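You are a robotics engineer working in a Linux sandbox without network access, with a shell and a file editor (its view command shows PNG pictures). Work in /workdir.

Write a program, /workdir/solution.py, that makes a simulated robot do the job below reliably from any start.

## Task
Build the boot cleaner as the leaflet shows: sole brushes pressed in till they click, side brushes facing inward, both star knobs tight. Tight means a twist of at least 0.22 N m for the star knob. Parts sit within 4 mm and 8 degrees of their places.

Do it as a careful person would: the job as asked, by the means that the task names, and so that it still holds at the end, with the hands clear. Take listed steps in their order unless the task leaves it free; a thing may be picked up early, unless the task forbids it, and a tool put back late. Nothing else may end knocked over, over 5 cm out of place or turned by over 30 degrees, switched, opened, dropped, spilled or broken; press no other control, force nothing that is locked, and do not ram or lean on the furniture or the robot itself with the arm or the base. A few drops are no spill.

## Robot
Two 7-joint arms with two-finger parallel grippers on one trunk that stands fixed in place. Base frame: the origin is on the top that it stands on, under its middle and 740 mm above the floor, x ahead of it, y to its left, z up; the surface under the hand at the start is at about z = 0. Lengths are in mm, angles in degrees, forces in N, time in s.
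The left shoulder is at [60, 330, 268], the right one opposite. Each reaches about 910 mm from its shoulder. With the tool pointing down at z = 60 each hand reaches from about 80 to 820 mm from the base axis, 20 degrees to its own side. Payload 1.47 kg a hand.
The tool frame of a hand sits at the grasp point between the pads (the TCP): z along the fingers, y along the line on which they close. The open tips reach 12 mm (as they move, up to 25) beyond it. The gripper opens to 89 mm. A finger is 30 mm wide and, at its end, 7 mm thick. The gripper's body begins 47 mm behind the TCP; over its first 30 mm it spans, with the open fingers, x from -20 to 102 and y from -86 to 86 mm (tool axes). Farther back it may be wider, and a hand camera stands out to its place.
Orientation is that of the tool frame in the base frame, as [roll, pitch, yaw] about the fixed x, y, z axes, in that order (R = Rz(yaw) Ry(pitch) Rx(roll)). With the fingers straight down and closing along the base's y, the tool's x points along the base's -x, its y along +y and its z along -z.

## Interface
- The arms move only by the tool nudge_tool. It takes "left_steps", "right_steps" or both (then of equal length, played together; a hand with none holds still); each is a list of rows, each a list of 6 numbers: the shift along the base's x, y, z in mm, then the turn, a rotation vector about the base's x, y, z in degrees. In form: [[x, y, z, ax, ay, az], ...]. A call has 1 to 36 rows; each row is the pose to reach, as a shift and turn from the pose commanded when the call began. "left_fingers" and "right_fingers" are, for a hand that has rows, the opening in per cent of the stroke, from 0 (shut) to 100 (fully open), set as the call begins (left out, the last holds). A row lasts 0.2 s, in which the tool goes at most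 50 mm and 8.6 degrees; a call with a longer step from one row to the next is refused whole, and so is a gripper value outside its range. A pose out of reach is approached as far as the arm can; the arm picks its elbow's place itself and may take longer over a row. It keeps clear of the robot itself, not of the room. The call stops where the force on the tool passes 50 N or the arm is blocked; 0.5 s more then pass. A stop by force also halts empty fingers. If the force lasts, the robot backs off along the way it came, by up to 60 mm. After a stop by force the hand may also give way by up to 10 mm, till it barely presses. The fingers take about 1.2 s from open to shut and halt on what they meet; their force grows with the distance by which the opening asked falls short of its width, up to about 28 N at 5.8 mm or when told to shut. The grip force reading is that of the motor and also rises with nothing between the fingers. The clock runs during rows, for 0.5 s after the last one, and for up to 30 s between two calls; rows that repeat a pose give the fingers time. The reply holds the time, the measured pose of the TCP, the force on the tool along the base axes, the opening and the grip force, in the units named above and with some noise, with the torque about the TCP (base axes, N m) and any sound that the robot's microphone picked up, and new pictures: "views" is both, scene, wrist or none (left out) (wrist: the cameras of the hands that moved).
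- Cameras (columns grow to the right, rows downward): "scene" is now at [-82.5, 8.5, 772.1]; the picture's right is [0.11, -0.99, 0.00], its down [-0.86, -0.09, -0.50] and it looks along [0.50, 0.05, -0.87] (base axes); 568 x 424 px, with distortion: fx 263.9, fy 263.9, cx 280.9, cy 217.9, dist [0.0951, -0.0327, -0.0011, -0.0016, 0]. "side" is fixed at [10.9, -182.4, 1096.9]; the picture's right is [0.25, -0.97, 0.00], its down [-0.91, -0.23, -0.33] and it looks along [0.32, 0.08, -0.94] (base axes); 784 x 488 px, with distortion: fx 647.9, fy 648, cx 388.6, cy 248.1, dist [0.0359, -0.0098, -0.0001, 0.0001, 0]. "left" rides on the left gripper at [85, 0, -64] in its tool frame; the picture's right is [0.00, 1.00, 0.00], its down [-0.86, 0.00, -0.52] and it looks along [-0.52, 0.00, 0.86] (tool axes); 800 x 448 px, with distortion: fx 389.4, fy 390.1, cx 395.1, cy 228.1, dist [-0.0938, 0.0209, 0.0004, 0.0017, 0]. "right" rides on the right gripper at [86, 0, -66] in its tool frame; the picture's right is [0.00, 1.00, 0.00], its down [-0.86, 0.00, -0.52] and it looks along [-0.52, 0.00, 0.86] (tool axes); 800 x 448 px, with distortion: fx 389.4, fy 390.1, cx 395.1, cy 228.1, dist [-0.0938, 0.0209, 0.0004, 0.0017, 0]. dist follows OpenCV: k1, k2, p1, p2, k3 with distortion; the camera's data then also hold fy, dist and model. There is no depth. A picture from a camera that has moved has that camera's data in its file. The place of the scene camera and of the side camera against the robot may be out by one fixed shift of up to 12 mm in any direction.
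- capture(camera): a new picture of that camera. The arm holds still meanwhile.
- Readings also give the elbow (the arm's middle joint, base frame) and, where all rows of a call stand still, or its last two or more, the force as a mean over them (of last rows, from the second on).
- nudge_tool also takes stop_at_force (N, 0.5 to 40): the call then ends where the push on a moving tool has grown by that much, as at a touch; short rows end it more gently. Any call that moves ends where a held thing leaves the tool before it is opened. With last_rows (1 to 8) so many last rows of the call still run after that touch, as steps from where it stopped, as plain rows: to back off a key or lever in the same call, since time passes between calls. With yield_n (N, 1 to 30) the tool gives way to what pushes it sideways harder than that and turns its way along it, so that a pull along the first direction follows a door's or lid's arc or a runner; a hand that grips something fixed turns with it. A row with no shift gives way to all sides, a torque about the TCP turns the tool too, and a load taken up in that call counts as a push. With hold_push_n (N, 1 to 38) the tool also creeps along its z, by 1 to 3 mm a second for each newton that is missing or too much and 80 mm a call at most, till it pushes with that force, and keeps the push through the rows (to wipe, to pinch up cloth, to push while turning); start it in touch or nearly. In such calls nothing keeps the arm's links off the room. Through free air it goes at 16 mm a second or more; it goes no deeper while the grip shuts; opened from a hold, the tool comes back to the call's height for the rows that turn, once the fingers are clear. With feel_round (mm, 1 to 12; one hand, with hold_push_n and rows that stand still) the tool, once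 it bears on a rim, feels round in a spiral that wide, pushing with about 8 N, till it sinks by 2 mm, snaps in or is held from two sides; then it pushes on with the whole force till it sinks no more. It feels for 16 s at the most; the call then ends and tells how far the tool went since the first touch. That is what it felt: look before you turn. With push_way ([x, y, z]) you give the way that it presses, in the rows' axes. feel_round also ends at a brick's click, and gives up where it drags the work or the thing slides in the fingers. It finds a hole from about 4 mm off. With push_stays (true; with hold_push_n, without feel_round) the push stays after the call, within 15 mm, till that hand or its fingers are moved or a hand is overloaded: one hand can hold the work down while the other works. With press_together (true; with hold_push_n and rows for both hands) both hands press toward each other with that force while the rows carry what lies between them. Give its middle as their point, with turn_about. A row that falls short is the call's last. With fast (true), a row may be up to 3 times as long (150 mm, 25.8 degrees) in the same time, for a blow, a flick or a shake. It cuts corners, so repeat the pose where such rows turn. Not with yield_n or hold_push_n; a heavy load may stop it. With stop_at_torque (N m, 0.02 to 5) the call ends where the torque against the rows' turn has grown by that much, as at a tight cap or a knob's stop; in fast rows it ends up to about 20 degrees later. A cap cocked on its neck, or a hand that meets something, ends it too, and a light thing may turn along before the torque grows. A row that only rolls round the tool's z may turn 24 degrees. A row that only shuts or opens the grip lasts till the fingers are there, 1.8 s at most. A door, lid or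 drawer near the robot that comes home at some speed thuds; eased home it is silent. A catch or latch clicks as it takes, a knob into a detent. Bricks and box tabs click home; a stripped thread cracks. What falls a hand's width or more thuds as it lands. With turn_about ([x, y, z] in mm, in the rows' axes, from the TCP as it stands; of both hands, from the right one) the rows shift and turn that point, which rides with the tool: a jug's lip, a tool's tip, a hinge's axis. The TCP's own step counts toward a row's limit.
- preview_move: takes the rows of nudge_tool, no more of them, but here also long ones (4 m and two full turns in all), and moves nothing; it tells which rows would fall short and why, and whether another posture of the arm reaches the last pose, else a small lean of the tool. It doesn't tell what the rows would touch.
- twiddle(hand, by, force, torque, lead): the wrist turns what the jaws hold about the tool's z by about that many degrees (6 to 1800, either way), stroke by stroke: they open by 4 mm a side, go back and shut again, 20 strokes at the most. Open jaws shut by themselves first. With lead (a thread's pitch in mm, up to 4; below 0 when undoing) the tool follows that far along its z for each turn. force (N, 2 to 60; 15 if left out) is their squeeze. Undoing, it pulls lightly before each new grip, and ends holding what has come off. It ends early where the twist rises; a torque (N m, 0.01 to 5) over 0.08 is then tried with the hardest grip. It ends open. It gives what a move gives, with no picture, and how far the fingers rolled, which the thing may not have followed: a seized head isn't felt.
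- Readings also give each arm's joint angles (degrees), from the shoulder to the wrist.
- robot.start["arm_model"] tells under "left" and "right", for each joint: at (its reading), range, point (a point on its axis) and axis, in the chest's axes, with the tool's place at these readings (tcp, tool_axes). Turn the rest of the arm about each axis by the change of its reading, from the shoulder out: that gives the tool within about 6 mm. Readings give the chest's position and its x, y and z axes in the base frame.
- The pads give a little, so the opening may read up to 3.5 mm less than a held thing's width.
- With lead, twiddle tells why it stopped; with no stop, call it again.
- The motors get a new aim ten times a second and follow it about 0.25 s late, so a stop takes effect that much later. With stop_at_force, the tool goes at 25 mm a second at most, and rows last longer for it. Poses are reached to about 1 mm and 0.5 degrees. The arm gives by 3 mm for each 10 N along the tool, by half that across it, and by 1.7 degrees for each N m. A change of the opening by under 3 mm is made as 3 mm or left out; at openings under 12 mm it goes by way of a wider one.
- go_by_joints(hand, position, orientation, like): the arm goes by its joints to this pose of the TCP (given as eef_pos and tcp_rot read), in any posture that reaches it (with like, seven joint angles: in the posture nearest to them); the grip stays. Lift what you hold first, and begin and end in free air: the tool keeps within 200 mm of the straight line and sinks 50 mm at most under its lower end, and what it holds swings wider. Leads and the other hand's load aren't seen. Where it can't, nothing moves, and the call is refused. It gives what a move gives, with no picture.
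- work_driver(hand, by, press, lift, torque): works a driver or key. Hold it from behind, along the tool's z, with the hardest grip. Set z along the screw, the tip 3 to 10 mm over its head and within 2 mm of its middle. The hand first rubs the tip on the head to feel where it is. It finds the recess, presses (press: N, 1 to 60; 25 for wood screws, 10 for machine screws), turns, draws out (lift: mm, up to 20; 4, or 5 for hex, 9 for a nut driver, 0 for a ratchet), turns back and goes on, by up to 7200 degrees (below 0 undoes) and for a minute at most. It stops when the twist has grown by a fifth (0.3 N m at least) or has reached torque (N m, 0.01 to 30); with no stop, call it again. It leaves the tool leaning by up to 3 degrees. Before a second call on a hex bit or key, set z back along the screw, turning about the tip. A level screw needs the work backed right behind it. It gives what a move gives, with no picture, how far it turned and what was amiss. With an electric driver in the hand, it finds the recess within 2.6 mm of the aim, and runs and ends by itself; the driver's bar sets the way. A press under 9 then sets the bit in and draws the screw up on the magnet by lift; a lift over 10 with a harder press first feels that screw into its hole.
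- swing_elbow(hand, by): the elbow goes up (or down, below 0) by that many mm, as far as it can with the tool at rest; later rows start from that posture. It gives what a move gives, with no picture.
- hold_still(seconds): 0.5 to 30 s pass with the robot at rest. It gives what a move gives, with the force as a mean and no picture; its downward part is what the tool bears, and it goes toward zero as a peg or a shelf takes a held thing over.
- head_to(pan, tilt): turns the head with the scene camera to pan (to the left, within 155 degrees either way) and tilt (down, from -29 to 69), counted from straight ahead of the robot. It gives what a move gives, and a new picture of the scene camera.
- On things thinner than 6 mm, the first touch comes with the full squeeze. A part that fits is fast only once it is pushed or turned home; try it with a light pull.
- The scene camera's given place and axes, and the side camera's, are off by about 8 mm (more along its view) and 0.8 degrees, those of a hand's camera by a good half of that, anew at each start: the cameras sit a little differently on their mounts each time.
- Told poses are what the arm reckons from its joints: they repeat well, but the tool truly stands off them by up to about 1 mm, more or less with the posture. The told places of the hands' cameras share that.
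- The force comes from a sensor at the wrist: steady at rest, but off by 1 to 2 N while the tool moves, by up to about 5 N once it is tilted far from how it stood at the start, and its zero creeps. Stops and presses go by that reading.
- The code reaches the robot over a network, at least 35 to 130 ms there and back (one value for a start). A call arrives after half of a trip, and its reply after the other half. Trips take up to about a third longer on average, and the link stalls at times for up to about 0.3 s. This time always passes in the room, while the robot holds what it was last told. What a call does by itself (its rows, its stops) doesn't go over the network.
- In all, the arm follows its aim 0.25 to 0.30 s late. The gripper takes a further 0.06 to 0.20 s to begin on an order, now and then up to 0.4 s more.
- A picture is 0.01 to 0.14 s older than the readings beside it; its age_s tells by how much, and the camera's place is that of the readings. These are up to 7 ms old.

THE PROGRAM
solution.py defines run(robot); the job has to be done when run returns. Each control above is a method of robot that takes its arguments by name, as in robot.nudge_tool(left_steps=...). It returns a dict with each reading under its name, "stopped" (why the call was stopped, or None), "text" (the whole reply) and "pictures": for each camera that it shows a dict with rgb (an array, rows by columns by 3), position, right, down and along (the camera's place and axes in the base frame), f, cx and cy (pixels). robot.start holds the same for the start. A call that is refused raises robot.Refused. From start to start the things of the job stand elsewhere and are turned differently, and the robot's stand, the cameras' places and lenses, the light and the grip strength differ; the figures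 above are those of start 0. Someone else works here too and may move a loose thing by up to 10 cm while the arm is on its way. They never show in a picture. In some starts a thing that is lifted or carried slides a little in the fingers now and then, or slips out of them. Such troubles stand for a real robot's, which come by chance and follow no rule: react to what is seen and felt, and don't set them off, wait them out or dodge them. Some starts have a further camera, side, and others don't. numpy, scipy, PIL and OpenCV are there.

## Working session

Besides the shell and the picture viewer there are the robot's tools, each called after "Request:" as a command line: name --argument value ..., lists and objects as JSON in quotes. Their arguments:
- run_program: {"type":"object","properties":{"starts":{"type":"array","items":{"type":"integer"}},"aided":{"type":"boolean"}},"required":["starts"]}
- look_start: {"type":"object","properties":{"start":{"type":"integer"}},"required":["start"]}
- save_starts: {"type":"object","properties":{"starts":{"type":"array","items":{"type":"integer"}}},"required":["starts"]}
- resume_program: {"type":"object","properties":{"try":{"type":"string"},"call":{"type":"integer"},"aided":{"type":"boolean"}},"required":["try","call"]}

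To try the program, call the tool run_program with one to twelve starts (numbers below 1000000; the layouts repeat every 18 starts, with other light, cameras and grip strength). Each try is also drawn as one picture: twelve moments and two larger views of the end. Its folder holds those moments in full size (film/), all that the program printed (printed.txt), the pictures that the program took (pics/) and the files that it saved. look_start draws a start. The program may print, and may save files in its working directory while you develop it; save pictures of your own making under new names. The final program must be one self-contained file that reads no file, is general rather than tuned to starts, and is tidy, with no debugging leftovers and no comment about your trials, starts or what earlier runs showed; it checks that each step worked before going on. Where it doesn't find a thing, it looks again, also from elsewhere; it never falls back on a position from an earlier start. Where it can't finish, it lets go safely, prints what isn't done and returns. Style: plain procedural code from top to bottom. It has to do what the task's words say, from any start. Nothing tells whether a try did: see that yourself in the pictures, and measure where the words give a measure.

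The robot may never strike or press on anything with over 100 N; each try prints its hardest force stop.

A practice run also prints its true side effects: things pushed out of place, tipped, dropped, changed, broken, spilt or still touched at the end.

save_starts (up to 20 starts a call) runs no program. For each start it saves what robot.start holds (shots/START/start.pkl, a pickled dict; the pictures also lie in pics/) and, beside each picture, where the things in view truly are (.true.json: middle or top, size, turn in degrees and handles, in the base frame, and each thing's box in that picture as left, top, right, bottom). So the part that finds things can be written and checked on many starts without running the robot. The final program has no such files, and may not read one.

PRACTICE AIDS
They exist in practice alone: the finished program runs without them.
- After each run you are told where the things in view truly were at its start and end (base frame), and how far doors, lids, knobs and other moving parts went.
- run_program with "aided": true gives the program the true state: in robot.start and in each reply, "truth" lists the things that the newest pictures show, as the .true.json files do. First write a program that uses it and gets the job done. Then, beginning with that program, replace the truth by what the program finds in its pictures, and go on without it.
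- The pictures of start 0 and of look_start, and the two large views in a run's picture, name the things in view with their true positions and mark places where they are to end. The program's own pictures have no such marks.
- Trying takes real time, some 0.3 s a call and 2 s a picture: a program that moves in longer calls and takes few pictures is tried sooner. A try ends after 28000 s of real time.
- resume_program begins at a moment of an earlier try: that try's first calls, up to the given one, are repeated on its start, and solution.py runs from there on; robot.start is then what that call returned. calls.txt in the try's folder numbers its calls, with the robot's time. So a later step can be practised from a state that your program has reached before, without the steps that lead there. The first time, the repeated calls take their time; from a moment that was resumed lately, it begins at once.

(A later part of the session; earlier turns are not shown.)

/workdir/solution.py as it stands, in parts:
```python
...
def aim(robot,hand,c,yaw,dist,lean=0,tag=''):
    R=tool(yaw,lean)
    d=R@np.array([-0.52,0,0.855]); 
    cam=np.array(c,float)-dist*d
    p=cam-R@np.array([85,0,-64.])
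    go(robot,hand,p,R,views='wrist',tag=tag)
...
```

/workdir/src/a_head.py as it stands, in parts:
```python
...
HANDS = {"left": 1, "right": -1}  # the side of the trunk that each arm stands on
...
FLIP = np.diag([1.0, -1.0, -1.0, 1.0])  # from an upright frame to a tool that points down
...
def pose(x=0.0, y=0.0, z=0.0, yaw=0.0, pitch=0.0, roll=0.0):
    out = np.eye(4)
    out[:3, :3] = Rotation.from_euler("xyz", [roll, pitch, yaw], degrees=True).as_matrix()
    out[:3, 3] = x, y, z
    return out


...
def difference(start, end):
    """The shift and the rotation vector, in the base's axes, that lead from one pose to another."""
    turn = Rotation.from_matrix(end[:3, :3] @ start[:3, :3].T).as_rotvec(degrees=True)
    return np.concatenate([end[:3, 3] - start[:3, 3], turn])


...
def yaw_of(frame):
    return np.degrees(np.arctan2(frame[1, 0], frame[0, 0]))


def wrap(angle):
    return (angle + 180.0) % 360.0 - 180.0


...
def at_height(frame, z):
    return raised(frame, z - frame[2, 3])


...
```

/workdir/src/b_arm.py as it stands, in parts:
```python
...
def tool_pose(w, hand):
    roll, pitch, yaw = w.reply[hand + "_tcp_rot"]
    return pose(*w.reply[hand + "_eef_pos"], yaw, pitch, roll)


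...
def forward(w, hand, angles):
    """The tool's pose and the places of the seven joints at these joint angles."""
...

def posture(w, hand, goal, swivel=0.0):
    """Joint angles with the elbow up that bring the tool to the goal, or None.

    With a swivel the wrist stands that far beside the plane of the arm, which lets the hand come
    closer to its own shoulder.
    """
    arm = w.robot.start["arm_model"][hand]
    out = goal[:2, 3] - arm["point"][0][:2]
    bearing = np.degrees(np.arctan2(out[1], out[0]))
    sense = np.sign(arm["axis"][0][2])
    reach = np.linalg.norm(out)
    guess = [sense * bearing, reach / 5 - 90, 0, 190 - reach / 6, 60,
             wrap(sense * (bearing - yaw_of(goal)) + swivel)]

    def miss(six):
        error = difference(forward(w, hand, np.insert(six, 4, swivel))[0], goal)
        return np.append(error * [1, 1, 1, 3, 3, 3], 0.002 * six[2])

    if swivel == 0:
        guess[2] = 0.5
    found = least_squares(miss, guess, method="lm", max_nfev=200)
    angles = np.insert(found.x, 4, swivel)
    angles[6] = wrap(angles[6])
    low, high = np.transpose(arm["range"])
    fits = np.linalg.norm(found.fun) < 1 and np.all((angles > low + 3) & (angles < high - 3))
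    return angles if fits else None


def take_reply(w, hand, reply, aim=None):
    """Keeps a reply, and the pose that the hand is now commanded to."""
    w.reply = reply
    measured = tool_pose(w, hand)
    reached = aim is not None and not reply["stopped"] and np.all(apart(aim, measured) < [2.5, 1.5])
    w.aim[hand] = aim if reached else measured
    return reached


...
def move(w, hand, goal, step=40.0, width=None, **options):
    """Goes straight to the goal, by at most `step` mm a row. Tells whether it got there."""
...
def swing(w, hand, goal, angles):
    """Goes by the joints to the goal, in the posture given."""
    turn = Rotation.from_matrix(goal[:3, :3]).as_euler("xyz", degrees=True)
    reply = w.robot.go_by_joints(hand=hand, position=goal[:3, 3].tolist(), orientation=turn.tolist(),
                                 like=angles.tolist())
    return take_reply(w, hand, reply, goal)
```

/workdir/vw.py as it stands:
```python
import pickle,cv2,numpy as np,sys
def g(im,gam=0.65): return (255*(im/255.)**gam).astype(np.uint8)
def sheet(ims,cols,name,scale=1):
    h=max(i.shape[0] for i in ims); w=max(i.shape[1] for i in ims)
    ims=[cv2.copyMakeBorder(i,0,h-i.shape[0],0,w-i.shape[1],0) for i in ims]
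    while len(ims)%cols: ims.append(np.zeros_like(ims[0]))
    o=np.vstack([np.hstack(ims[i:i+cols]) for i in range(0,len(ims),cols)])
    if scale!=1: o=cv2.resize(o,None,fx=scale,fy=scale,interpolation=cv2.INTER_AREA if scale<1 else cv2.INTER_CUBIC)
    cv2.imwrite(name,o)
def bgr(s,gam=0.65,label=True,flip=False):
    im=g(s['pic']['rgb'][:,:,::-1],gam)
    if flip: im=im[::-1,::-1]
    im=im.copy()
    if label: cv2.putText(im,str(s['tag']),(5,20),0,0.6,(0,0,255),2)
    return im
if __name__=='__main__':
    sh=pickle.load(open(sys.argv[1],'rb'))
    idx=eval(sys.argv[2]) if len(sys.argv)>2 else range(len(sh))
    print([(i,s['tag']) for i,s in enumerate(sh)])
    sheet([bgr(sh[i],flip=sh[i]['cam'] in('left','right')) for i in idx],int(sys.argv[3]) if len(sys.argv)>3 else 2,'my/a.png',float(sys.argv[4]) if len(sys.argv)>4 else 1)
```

```bash
cd /workdir; python3 - <<'EOF'
exec(open('/workdir/src/a_head.py').read()+open('/workdir/src/b_arm.py').read().replace("return angles if fits else None","return np.append(angles,[np.linalg.norm(found.fun),found.nfev])"))
import pickle,time
np.set_printoptions(precision=0,suppress=True)
s=pickle.load(open('/workdir/shots/2/start.pkl','rb'))
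w=SimpleNamespace(robot=SimpleNamespace(start=s),reply=s)
t=time.time()
for h,sd in list(HANDS.items())[:1]:
  for r,z,sw in ((220,27,0),(200,27,0),(180,27,0),(180,27,30),(180,27,60),(180,200,60),(150,27,60),(150,27,-60),(150,27,90),(150,200,90),(130,27,90),(150,27,120),(150,200,120),(150,27,160),(150,200,160),(200,27,160)):
    g=pose(60+r,sd*330,z,0)@FLIP
    q=posture(w,h,g,sw)
    print(h,r,z,sw,q,forward(w,h,q[:7])[1][3],forward(w,h,q[:7])[1][4])
EOF
```

```text
left 220 27 0 [  0. -22.  -0. 179.   0.  23.  -0.   0.   7.] [ -0. 330. 560.] [204. 330. 274.]
left 200 27 0 [  0. -28.  -0. 183.   0.  25.  -0.   0.   7.] [-31. 330. 551.] [184. 330. 274.]
left 180 27 0 [  0. -36.  -0. 187.   0.  29.  -0.   0.   7.] [-70. 330. 536.] [164. 330. 274.]
left 180 27 30 [-11. -37.  26. 186.  30.  31. -16.   0.   7.] [-71. 282. 531.] [167. 309. 274.]
left 180 27 60 [-30. -45.  57. 183.  60.  44. -33.   0.   9.] [-82. 198. 494.] [177. 288. 274.]
left 180 200 60 [-100. -126.   39.  161.   60.  139.  -76.   40.   25.] [140.  80. 127.] [226. 256. 419.]
left 150 27 60 [-16. -61.  55. 190.  60.  55. -26.   0.  11.] [-160.  224.  437.] [142. 297. 274.]
left 150 27 -60 [ 16. -61. -55. 190. -60.  55.  26.   0.  11.] [-160.  437.  437.] [142. 364. 274.]
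left 150 27 90 [-798.   96.  450.  176.   90.  624.  -81.    1.   11.] [174. 603. 236.] [198. 255. 274.]
left 150 200 90 [-377.  162.  131.  183.   90.  544.  -57.  105.   40.] [191. 329.   0.] [133. 266. 341.]
left 130 27 90 [-1622.    97.  1352.   197.    90.   457.   -19.     3.    17.] [-228.  265.  232.] [118. 305. 274.]
left 150 27 120 [ 452. -395. -790.  172.  120. -758. -101.    2.   12.] [113. 481. 519.] [224. 255. 274.]
left 150 200 120 [1020. -258. -590.  166.  120. -833.  -74.   61.   27.] [240. 565. 238.] [203. 257. 402.]
left 150 27 160 [ 178. -227.  -15.  193.  160. -214.   -8.    0.   20.] [-119.  311.   31.] [135. 320. 274.]
left 150 200 160 [ 159. -118.  -18.  168.  160. -129.  -25.    0.   14.] [329. 416. 175.] [141. 298. 447.]
left 200 27 160 [ 420. -377. -606.  223.  160. -308.    8.    1.   11.] [-35. 400. 541.] [185. 341. 274.]
```

```bash
cd /workdir; python3 - <<'EOF'
s=open('src/b_arm.py').read()
a=s.index('def posture'); b=s.index('def take_reply')
s=s[:a]+'''def posture(w, hand, goal, swivel=0.0):
    """Joint angles with the elbow up that bring the tool to the goal, or None.

    The swivel is the forearm's roll. Rolled over, the wrist stands beyond the hand, which lets
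    the hand come close to its own shoulder.
    """
    arm = w.robot.start["arm_model"][hand]
    out = goal[:2, 3] - arm["point"][0][:2]
    bearing = np.degrees(np.arctan2(out[1], out[0]))
    sense = np.sign(arm["axis"][0][2])
    reach = np.linalg.norm(out) + (140 if swivel else 0)
    guess = [sense * bearing, reach / 5 - 90, 0, 190 - reach / 6, -50 if swivel else 60,
             wrap(sense * (bearing - yaw_of(goal)) - swivel)]

    def miss(six):
        error = difference(forward(w, hand, np.insert(six, 4, swivel))[0], goal)
        return np.append(error * [1, 1, 1, 3, 3, 3], 0.005 * six[2])

    found = least_squares(miss, guess, method="lm", max_nfev=200)
    angles = np.insert(found.x, 4, swivel)
    angles[6] = wrap(angles[6])
    low, high = np.transpose(arm["range"])
    fits = np.linalg.norm(found.fun) < 1 and np.all((angles > low + 4) & (angles < high - 4))
    return angles if fits else None


'''+s[b:]
open('src/b_arm.py','w').write(s)
EOF
python3 - <<'EOF'
exec(open('/workdir/src/a_head.py').read()+open('/workdir/src/b_arm.py').read().replace("return angles if fits else None","return np.append(angles,[np.linalg.norm(found.fun),found.nfev])"))
import pickle,time
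np.set_printoptions(precision=0,suppress=True)
s=pickle.load(open('/workdir/shots/2/start.pkl','rb'))
w=SimpleNamespace(robot=SimpleNamespace(start=s),reply=s)
t=time.time()
for h,sd in list(HANDS.items())[1:]:
  for r,z,sw in ((130,27,160),(150,27,160),(150,200,160),(200,27,160),(200,100,160),(200,240,160),(260,60,160),(350,40,160),(350,240,160),(500,40,160),(500,240,160),(370,60,0),(390,200,0)):
    g=pose(60+r,sd*330,z,0)@FLIP
    q=posture(w,h,g,sw)
    print(h,r,z,sw,q,forward(w,h,q[:7])[1][3],forward(w,h,q[:7])[1][4])
EOF
```

```text
right 130 27 160 [  49.  -12.  -39.  168.  160.  -22. -150.    0.    9.] [  72. -367.  563.] [ 256. -292.  274.]
right 150 27 160 [  62.   -9.  -53.  164.  160.  -23. -152.    0.    9.] [  89. -364.  562.] [ 277. -294.  274.]
right 150 200 160 [  50.  -41.  -29.  153.  160.  -66. -144.    0.    6.] [ -21. -466.  520.] [ 271. -285.  447.]
right 200 27 160 [ -66.    8.   73.  154.  160.  -24. -155.    0.   16.] [ 130. -363.  556.] [ 329. -297.  274.]
right 200 100 160 [  59.  -17.  -49.  152.  160.  -41. -154.    0.    7.] [  66. -397.  558.] [ 328. -296.  347.]
right 200 240 160 [  56.  -33.  -36.  139.  160.  -70. -148.    0.    6.] [  16. -450.  537.] [ 325. -290.  487.]
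right 260 60 160 [ 124.  -12. -117.  142.  160.  -34. -157.    1.    8.] [ 147. -375.  549.] [ 390. -300.  307.]
right 350 40 160 [ -23.   25.   29.  122.  160.  -37. -160.    0.    9.] [ 222. -371.  514.] [ 481. -304.  287.]
right 350 240 160 [ -66.   19.   80.  109.  160.  -69. -159.    0.    9.] [ 149. -403.  542.] [ 481. -302.  487.]
right 500 40 160 [ -12.   50.   22.   79.  160.  -56. -166.    0.    6.] [ 313. -364.  421.] [ 634. -312.  287.]
right 500 240 160 [ -15.   42.   31.   60.  160.  -83. -168.    0.    7.] [ 288. -361.  457.] [ 634. -314.  487.]
right 370 60 0 [ -1.  -0.   1. 149.   0.  31.  -0.   0.  17.] [ 112. -330.  561.] [ 354. -330.  307.]
right 390 200 0 [ -0. -13.   0. 136.   0.  58.  -0.   0.   5.] [  43. -330.  565.] [ 374. -330.  447.]
```

```bash
cd /workdir; cat > collect_tail.py <<'EOF'

import pickle
def run(robot):
    w = SimpleNamespace(robot=robot, reply=robot.start, aim={})
    w.aim = {h: tool_pose(w, h) for h in HANDS}
    truth = {}; out = []
    def note(r):
        t = r.get('truth') or []
        if isinstance(t, dict): t = t.get('things') or sum([v['things'] if isinstance(v, dict) else v for v in t.values()], [])
        for x in t: truth[(x['name'], tuple(np.round(np.array(x['centre']))))] = x
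    note(robot.start)
    def shot(h, tag):
        r = robot.capture(camera=h); note(r)
        p = dict(r['pictures'][h]); p['rgb'] = cv2.imencode('.png', p['rgb'])[1]
        out.append(dict(hand=h, tag=tag, pic=p, reply={k: v for k, v in w.reply.items() if k not in ('pictures', 'truth', 'text')}))
    def jump(h, g):
        q = posture(w, h, g)
        if q is None: print('no posture', h, g[:3, 3]); return False
        try: return swing(w, h, g, q)
        except robot.Refused as e: print('refused', h, g[:3, 3], e); return False
    park = {h: pose(190, s * 687, 380, s * 70) @ FLIP for h, s in HANDS.items()}
    for h in HANDS: move(w, h, at_height(w.aim[h], 390), width=0)
    for h in HANDS: jump(h, park[h])
    for h, s in HANDS.items():
        for x, y, yaw, lean in ((330, 560, 0, 22), (380, 440, -90, 25), (470, 280, 90, 28), (300, 200, 0, 20), (400, 60, -100, 28)):
            if jump(h, pose(x, s * y, 390, s * yaw) @ FLIP @ pose(pitch=lean)): shot(h, 'survey')
        f = [t for t in truth.values() if 'foot' in t['name']][0]
        F = pose(*f['centre'][:2], 0, f['yaw'] + 90) @ pose(6.5)
        for z, yaw in ((280, -130), (175, -130), (175, -40), (175, 50), (175, 100), (280, 50)):
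            if jump(h, F @ pose(0, 0, z, s * yaw) @ FLIP): shot(h, 'foot')
        move(w, h, at_height(w.aim[h], 280), width=70)
        for t in list(truth.values()):
            kind = t['name'].split()[0]
            if kind in ('boot', 'slotted'): continue
            c = np.array(t['centre'][:2]); r = {k: np.hypot(*(c - [60, 330 * v])) for k, v in HANDS.items()}
            best = min(HANDS, key=lambda k: r[k] + (1000 if r[k] < 200 else 0))
            if best != h: continue
            T = pose(*c, 0, t['yaw'] + (0 if kind == 'mud' else -90))
            if kind == 'side': T = T @ pose(0, -13)
            az = np.degrees(np.arctan2(c[1] - 330 * s, c[0] - 60))
            T = min((T, T @ pose(yaw=180)), key=lambda T: abs(wrap(yaw_of(T) - az)) + (200 if (T @ [110, 0, 0, 1])[0] > 600 else 0))
            if jump(h, T @ pose(15, 0, 270) @ FLIP):
                move(w, h, T @ pose(15, 0, t['foot_top_z'][1] + 95) @ FLIP, stop_at_force=5 if False else None) if False else move(w, h, T @ pose(15, 0, t['foot_top_z'][1] + 95) @ FLIP)
                shot(h, kind)
                move(w, h, at_height(w.aim[h], 270))
        jump(h, park[h])
    st = {k: v for k, v in robot.start.items() if k not in ('pictures', 'truth', 'text')}
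    pickle.dump(dict(start=st, shots=out, truth=list(truth.values())), open('data.pkl', 'wb'))
    print(len(out), 'shots', len(truth), 'things')
EOF
cat src/a_head.py src/b_arm.py collect_tail.py > solution.py
```

```text
(no output)
```

Request:
run_program --starts '[16,20]' --aided true

```text
start 16: the program ran to its end; ended at 116 s after 86 calls; force stops 0; side effects: none; picture: runs/010_start16/film.png
truly, at the start (base frame, mm): boot cleaner foot middle [364.0, 31.0, 55.0], turned -91.0 degrees; side brush middle [247.0, 305.0, 43.0], turned 81.0 degrees; rain cover middle [208.0, -311.0, 8.0], turned 66.0 degrees; side brush middle [456.0, -213.0, 43.0], turned -173.0 degrees; rain cover middle [128.0, 82.0, 8.0], turned -139.0 degrees; mud bar middle [495.0, 18.0, 29.0], turned -90.0 degrees; sole brush middle [447.0, 270.0, 19.0], turned -145.0 degrees; sole brush middle [462.0, 446.0, 19.0], turned -128.0 degrees; sole brush middle [298.0, -180.0, 19.0], turned 104.0 degrees; star knob middle [146.0, -77.0, 12.0], turned -27.0 degrees; star knob middle [164.0, -190.0, 12.0], turned -88.0 degrees; boot cleaner leaflet middle [651.0, -265.0, 133.0], turned -89.0 degrees; slotted rest middle [495.0, 18.0, 9.0], turned -90.0 degrees
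truly, at the end (base frame, mm): boot cleaner foot middle [364.0, 31.0, 55.0], turned -91.0 degrees; side brush middle [247.0, 305.0, 43.0], turned 81.0 degrees; rain cover middle [208.0, -311.0, 8.0], turned 66.0 degrees; side brush middle [456.0, -213.0, 43.0], turned -173.0 degrees; rain cover middle [128.0, 82.0, 8.0], turned -139.0 degrees; mud bar middle [495.0, 18.0, 29.0], turned -90.0 degrees; sole brush middle [447.0, 270.0, 19.0], turned -145.0 degrees; sole brush middle [462.0, 446.0, 19.0], turned -128.0 degrees; sole brush middle [298.0, -180.0, 19.0], turned 104.0 degrees; star knob middle [146.0, -77.0, 12.0], turned -27.0 degrees; star knob middle [164.0, -190.0, 12.0], turned -88.0 degrees
refused left [ 221.70318186 -317.10104965  270.        ] it found no way there; nothing moved
refused left [ 178.99086241 -189.47650755  270.        ] it found no way there; nothing moved
30 shots 13 things

start 20: the program ran to its end; ended at 126 s after 89 calls; force stops 0; side effects: none; picture: runs/010_start20/film.png
truly, at the start (base frame, mm): boot cleaner foot middle [372.0, -20.0, 55.0], turned -92.0 degrees; side brush middle [516.0, 252.0, 43.0], turned -35.0 degrees; rain cover middle [264.0, -256.0, 8.0], turned 75.0 degrees; side brush middle [485.0, -288.0, 43.0], turned 5.0 degrees; rain cover middle [111.0, 144.0, 8.0], turned 65.0 degrees; mud bar middle [554.0, 5.0, 29.0], turned -104.0 degrees; sole brush middle [139.0, -20.0, 19.0], turned 40.0 degrees; sole brush middle [317.0, 281.0, 19.0], turned -14.0 degrees; sole brush middle [306.0, -461.0, 19.0], turned -138.0 degrees; star knob middle [394.0, 160.0, 12.0], turned -137.0 degrees; star knob middle [172.0, -129.0, 12.0], turned -92.0 degrees; slotted rest middle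 [554.0, 5.0, 9.0], turned -104.0 degrees; boot cleaner leaflet middle [660.0, -345.0, 133.0], turned -91.0 degrees
truly, at the end (base frame, mm): boot cleaner foot middle [372.0, -20.0, 55.0], turned -92.0 degrees; side brush middle [516.0, 252.0, 43.0], turned -35.0 degrees; rain cover middle [264.0, -256.0, 8.0], turned 75.0 degrees; side brush middle [485.0, -288.0, 43.0], turned 5.0 degrees; rain cover middle [111.0, 144.0, 8.0], turned 65.0 degrees; mud bar middle [554.0, 5.0, 29.0], turned -104.0 degrees; sole brush middle [139.0, -20.0, 19.0], turned 40.0 degrees; sole brush middle [317.0, 281.0, 19.0], turned -14.0 degrees; sole brush middle [306.0, -461.0, 19.0], turned -138.0 degrees; star knob middle [394.0, 160.0, 12.0], turned -137.0 degrees; star knob middle [172.0, -129.0, 12.0], turned -92.0 degrees
refused right [ 97.40538319 150.33927393 270.        ] it found no way there; nothing moved
31 shots 13 things
```

```bash
cd /workdir; python3 - <<'EOF'
import pickle,cv2,numpy as np
from vw import *
d=pickle.load(open('runs/010_start16/data.pkl','rb'))
ims=[cv2.imdecode(s['pic']['rgb'],1)[::-1,::-1,::-1].copy() for s in d['shots'] if s['tag']=='survey']
ims+=[cv2.imdecode(s['pic']['rgb'],1)[::-1,::-1,::-1].copy() for s in d['shots'] if s['tag']=='foot'][1:3]
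sheet(ims,3,'my/a.png',0.7)
print(d['truth'][0])
EOF
```

```text
{'name': 'boot cleaner foot', 'centre': [364.0, 31.0, 55.0], 'size': [270.0, 183.0, 109.0], 'yaw': -91.0, 'tilt': 0, 'foot_top_z': [0.0, 109.0]}
```

View /workdir/my/a.png

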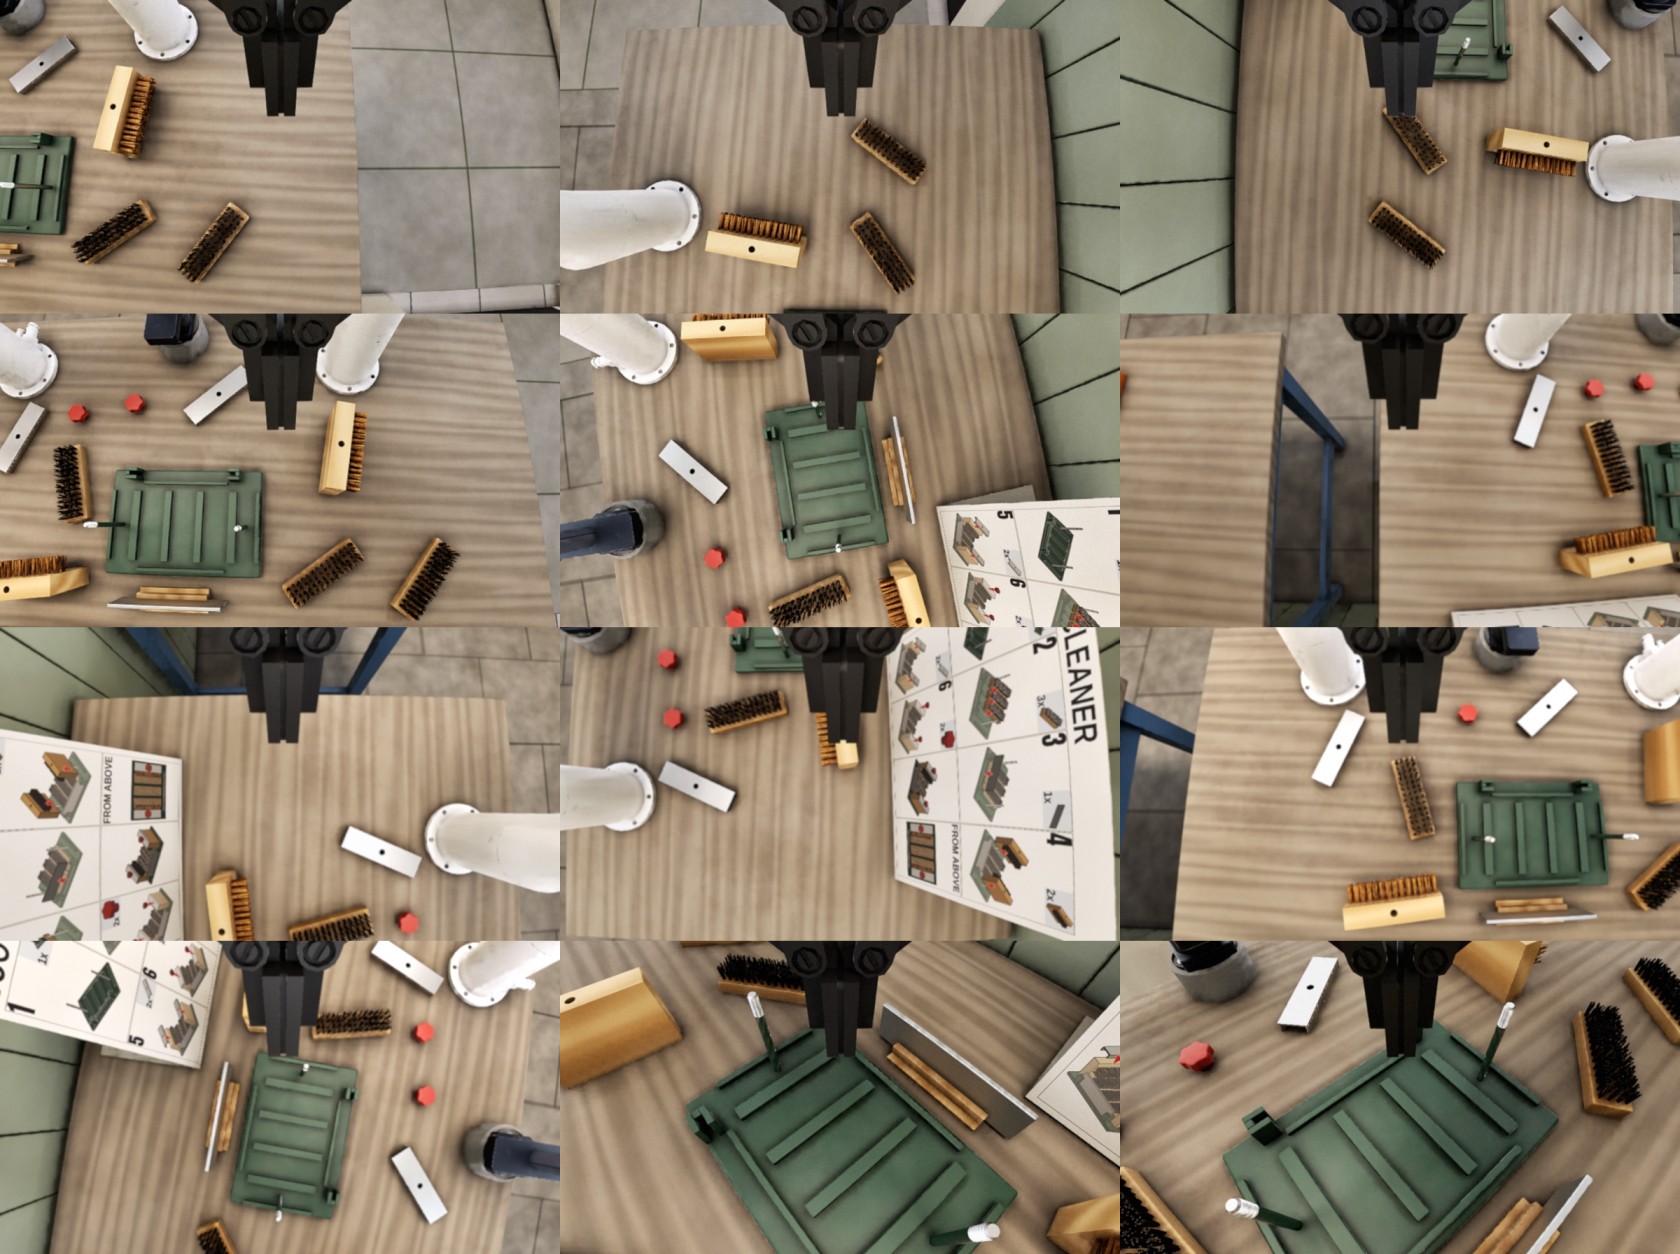

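```bash
cd /workdir; ls; ls runs; cat src/a_head.py src/b_arm.py collect_tail.py
```

```text
collect_tail.py
fitfoot.py
kin.py
lib0.py
m2.py
my
pics
runs
shots
solution.py
src
start0
vis0.py
vw.py
002_start0
003_start0
004_start0
005_start0
006_start0
007_start0
008_start0
009_start0
010_start16
010_start20
"""Builds the boot cleaner in the leaflet's order, with both hands and their cameras.

Poses are 4 x 4 matrices; lengths are in mm and angles in degrees. A part's own frame lies in the
middle of its underside, with x along its length and z up. The foot's frame lies on the table
between its two rods, with x pointing away from the slots of the mud bar.
"""
import itertools
from types import SimpleNamespace

import cv2
import numpy as np
from scipy.optimize import least_squares
from scipy.spatial.transform import Rotation

HANDS = {"left": 1, "right": -1}  # the side of the trunk that each arm stands on
FULL_OPENING = 88.8
FLIP = np.diag([1.0, -1.0, -1.0, 1.0])  # from an upright frame to a tool that points down


class Trouble(Exception):
    """A step didn't work."""


# ---------------------------------------------------------------- poses

def pose(x=0.0, y=0.0, z=0.0, yaw=0.0, pitch=0.0, roll=0.0):
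    out = np.eye(4)
    out[:3, :3] = Rotation.from_euler("xyz", [roll, pitch, yaw], degrees=True).as_matrix()
    out[:3, 3] = x, y, z
    return out


def shift_and_turn(six):
    """The pose that a shift and a rotation vector stand for."""
    out = np.eye(4)
    out[:3, :3] = cv2.Rodrigues(np.radians(np.asarray(six[3:], float)))[0]
    out[:3, 3] = six[:3]
    return out


def difference(start, end):
    """The shift and the rotation vector, in the base's axes, that lead from one pose to another."""
    turn = Rotation.from_matrix(end[:3, :3] @ start[:3, :3].T).as_rotvec(degrees=True)
    return np.concatenate([end[:3, 3] - start[:3, 3], turn])


def apart(one, other):
    """The distance and the angle between two poses."""
    return np.linalg.norm(difference(one, other).reshape(2, 3), axis=1)


def inv(frame):
    return np.linalg.inv(frame)


def carry(frame, points):
    return np.asarray(points, float) @ frame[:3, :3].T + frame[:3, 3]


def yaw_of(frame):
    return np.degrees(np.arctan2(frame[1, 0], frame[0, 0]))


def wrap(angle):
    return (angle + 180.0) % 360.0 - 180.0


def raised(frame, by):
    return pose(z=by) @ frame


def at_height(frame, z):
    return raised(frame, z - frame[2, 3])


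def tip_length(opening):
    """How far the finger tips reach beyond the TCP; the fingers swing on links of 55 mm."""
    return np.sqrt(55.0 ** 2 - (opening / 2 - 8.9) ** 2) - 30.0


# ---------------------------------------------------------------- the arms

def tool_pose(w, hand):
    roll, pitch, yaw = w.reply[hand + "_tcp_rot"]
    return pose(*w.reply[hand + "_eef_pos"], yaw, pitch, roll)


def joints(w, hand):
    return np.array(w.reply[hand + "_joint angles"], float)


def opening(w, hand):
    return w.reply[hand + "_opening"]


def forward(w, hand, angles):
    """The tool's pose and the places of the seven joints at these joint angles."""
    arm = w.robot.start["arm_model"][hand]
    frame, places = pose(*w.robot.start["chest position"]), []
    for point, axis, turn in zip(arm["point"], arm["axis"], np.subtract(angles, arm["at"])):
        places.append(carry(frame, point))
        step = shift_and_turn([0, 0, 0, *np.multiply(axis, turn)])
        step[:3, 3] = point - step[:3, :3] @ point
        frame = frame @ step
    tool = np.eye(4)
    tool[:3, :3], tool[:3, 3] = np.transpose(arm["tool_axes"]), arm["tcp"]
    return frame @ tool, np.array(places)


def posture(w, hand, goal, swivel=0.0):
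    """Joint angles with the elbow up that bring the tool to the goal, or None.

    The swivel is the forearm's roll. Rolled over, the wrist stands beyond the hand, which lets
    the hand come close to its own shoulder.
    """
    arm = w.robot.start["arm_model"][hand]
    out = goal[:2, 3] - arm["point"][0][:2]
    bearing = np.degrees(np.arctan2(out[1], out[0]))
    sense = np.sign(arm["axis"][0][2])
    reach = np.linalg.norm(out) + (140 if swivel else 0)
    guess = [sense * bearing, reach / 5 - 90, 0, 190 - reach / 6, -50 if swivel else 60,
             wrap(sense * (bearing - yaw_of(goal)) - swivel)]

    def miss(six):
        error = difference(forward(w, hand, np.insert(six, 4, swivel))[0], goal)
        return np.append(error * [1, 1, 1, 3, 3, 3], 0.005 * six[2])

    found = least_squares(miss, guess, method="lm", max_nfev=200)
    angles = np.insert(found.x, 4, swivel)
    angles[6] = wrap(angles[6])
    low, high = np.transpose(arm["range"])
    fits = np.linalg.norm(found.fun) < 1 and np.all((angles > low + 4) & (angles < high - 4))
    return angles if fits else None


def take_reply(w, hand, reply, aim=None):
    """Keeps a reply, and the pose that the hand is now commanded to."""
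    w.reply = reply
    measured = tool_pose(w, hand)
    reached = aim is not None and not reply["stopped"] and np.all(apart(aim, measured) < [2.5, 1.5])
    w.aim[hand] = aim if reached else measured
    return reached


def rows_to(w, hand, goal, step):
    way = difference(w.aim[hand], goal)
    length, angle = apart(w.aim[hand], goal)
    count = max(1, int(np.ceil(max(length / step, angle / 8))))
    return [(way * (i + 1) / count).tolist() for i in range(count)]


def move(w, hand, goal, step=40.0, width=None, **options):
    """Goes straight to the goal, by at most `step` mm a row. Tells whether it got there."""
    if width is not None:
        options[hand + "_fingers"] = float(np.clip(100 * width / FULL_OPENING, 0, 100))
    while True:
        rows = rows_to(w, hand, goal, step)
        last = len(rows) <= 36
        aim = goal if last else pose(*rows[35][:3]) @ w.aim[hand]
        if not last:
            aim[:3, :3] = shift_and_turn(rows[35])[:3, :3] @ aim[:3, :3]
        reached = take_reply(w, hand, w.robot.nudge_tool(**{hand + "_steps": rows[:36]}, **options), aim)
        if last or not reached:
            return reached


def swing(w, hand, goal, angles):
    """Goes by the joints to the goal, in the posture given."""
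    turn = Rotation.from_matrix(goal[:3, :3]).as_euler("xyz", degrees=True)
    reply = w.robot.go_by_joints(hand=hand, position=goal[:3, 3].tolist(), orientation=turn.tolist(),
                                 like=angles.tolist())
    return take_reply(w, hand, reply, goal)


import pickle
def run(robot):
    w = SimpleNamespace(robot=robot, reply=robot.start, aim={})
    w.aim = {h: tool_pose(w, h) for h in HANDS}
    truth = {}; out = []
    def note(r):
        t = r.get('truth') or []
        if isinstance(t, dict): t = t.get('things') or sum([v['things'] if isinstance(v, dict) else v for v in t.values()], [])
        for x in t: truth[(x['name'], tuple(np.round(np.array(x['centre']))))] = x
    note(robot.start)
    def shot(h, tag):
        r = robot.capture(camera=h); note(r)
        p = dict(r['pictures'][h]); p['rgb'] = cv2.imencode('.png', p['rgb'])[1]
        out.append(dict(hand=h, tag=tag, pic=p, reply={k: v for k, v in w.reply.items() if k not in ('pictures', 'truth', 'text')}))
    def jump(h, g):
        q = posture(w, h, g)
        if q is None: print('no posture', h, g[:3, 3]); return False
        try: return swing(w, h, g, q)
        except robot.Refused as e: print('refused', h, g[:3, 3], e); return False
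    park = {h: pose(190, s * 687, 380, s * 70) @ FLIP for h, s in HANDS.items()}
    for h in HANDS: move(w, h, at_height(w.aim[h], 390), width=0)
    for h in HANDS: jump(h, park[h])
    for h, s in HANDS.items():
        for x, y, yaw, lean in ((330, 560, 0, 22), (380, 440, -90, 25), (470, 280, 90, 28), (300, 200, 0, 20), (400, 60, -100, 28)):
            if jump(h, pose(x, s * y, 390, s * yaw) @ FLIP @ pose(pitch=lean)): shot(h, 'survey')
        f = [t for t in truth.values() if 'foot' in t['name']][0]
        F = pose(*f['centre'][:2], 0, f['yaw'] + 90) @ pose(6.5)
        for z, yaw in ((280, -130), (175, -130), (175, -40), (175, 50), (175, 100), (280, 50)):
            if jump(h, F @ pose(0, 0, z, s * yaw) @ FLIP): shot(h, 'foot')
        move(w, h, at_height(w.aim[h], 280), width=70)
        for t in list(truth.values()):
            kind = t['name'].split()[0]
            if kind in ('boot', 'slotted'): continue
            c = np.array(t['centre'][:2]); r = {k: np.hypot(*(c - [60, 330 * v])) for k, v in HANDS.items()}
            best = min(HANDS, key=lambda k: r[k] + (1000 if r[k] < 200 else 0))
            if best != h: continue
            T = pose(*c, 0, t['yaw'] + (0 if kind == 'mud' else -90))
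            if kind == 'side': T = T @ pose(0, -13)
            az = np.degrees(np.arctan2(c[1] - 330 * s, c[0] - 60))
            T = min((T, T @ pose(yaw=180)), key=lambda T: abs(wrap(yaw_of(T) - az)) + (200 if (T @ [110, 0, 0, 1])[0] > 600 else 0))
            if jump(h, T @ pose(15, 0, 270) @ FLIP):
                move(w, h, T @ pose(15, 0, t['foot_top_z'][1] + 95) @ FLIP, stop_at_force=5 if False else None) if False else move(w, h, T @ pose(15, 0, t['foot_top_z'][1] + 95) @ FLIP)
                shot(h, kind)
                move(w, h, at_height(w.aim[h], 270))
        jump(h, park[h])
    st = {k: v for k, v in robot.start.items() if k not in ('pictures', 'truth', 'text')}
    pickle.dump(dict(start=st, shots=out, truth=list(truth.values())), open('data.pkl', 'wb'))
    print(len(out), 'shots', len(truth), 'things')
```

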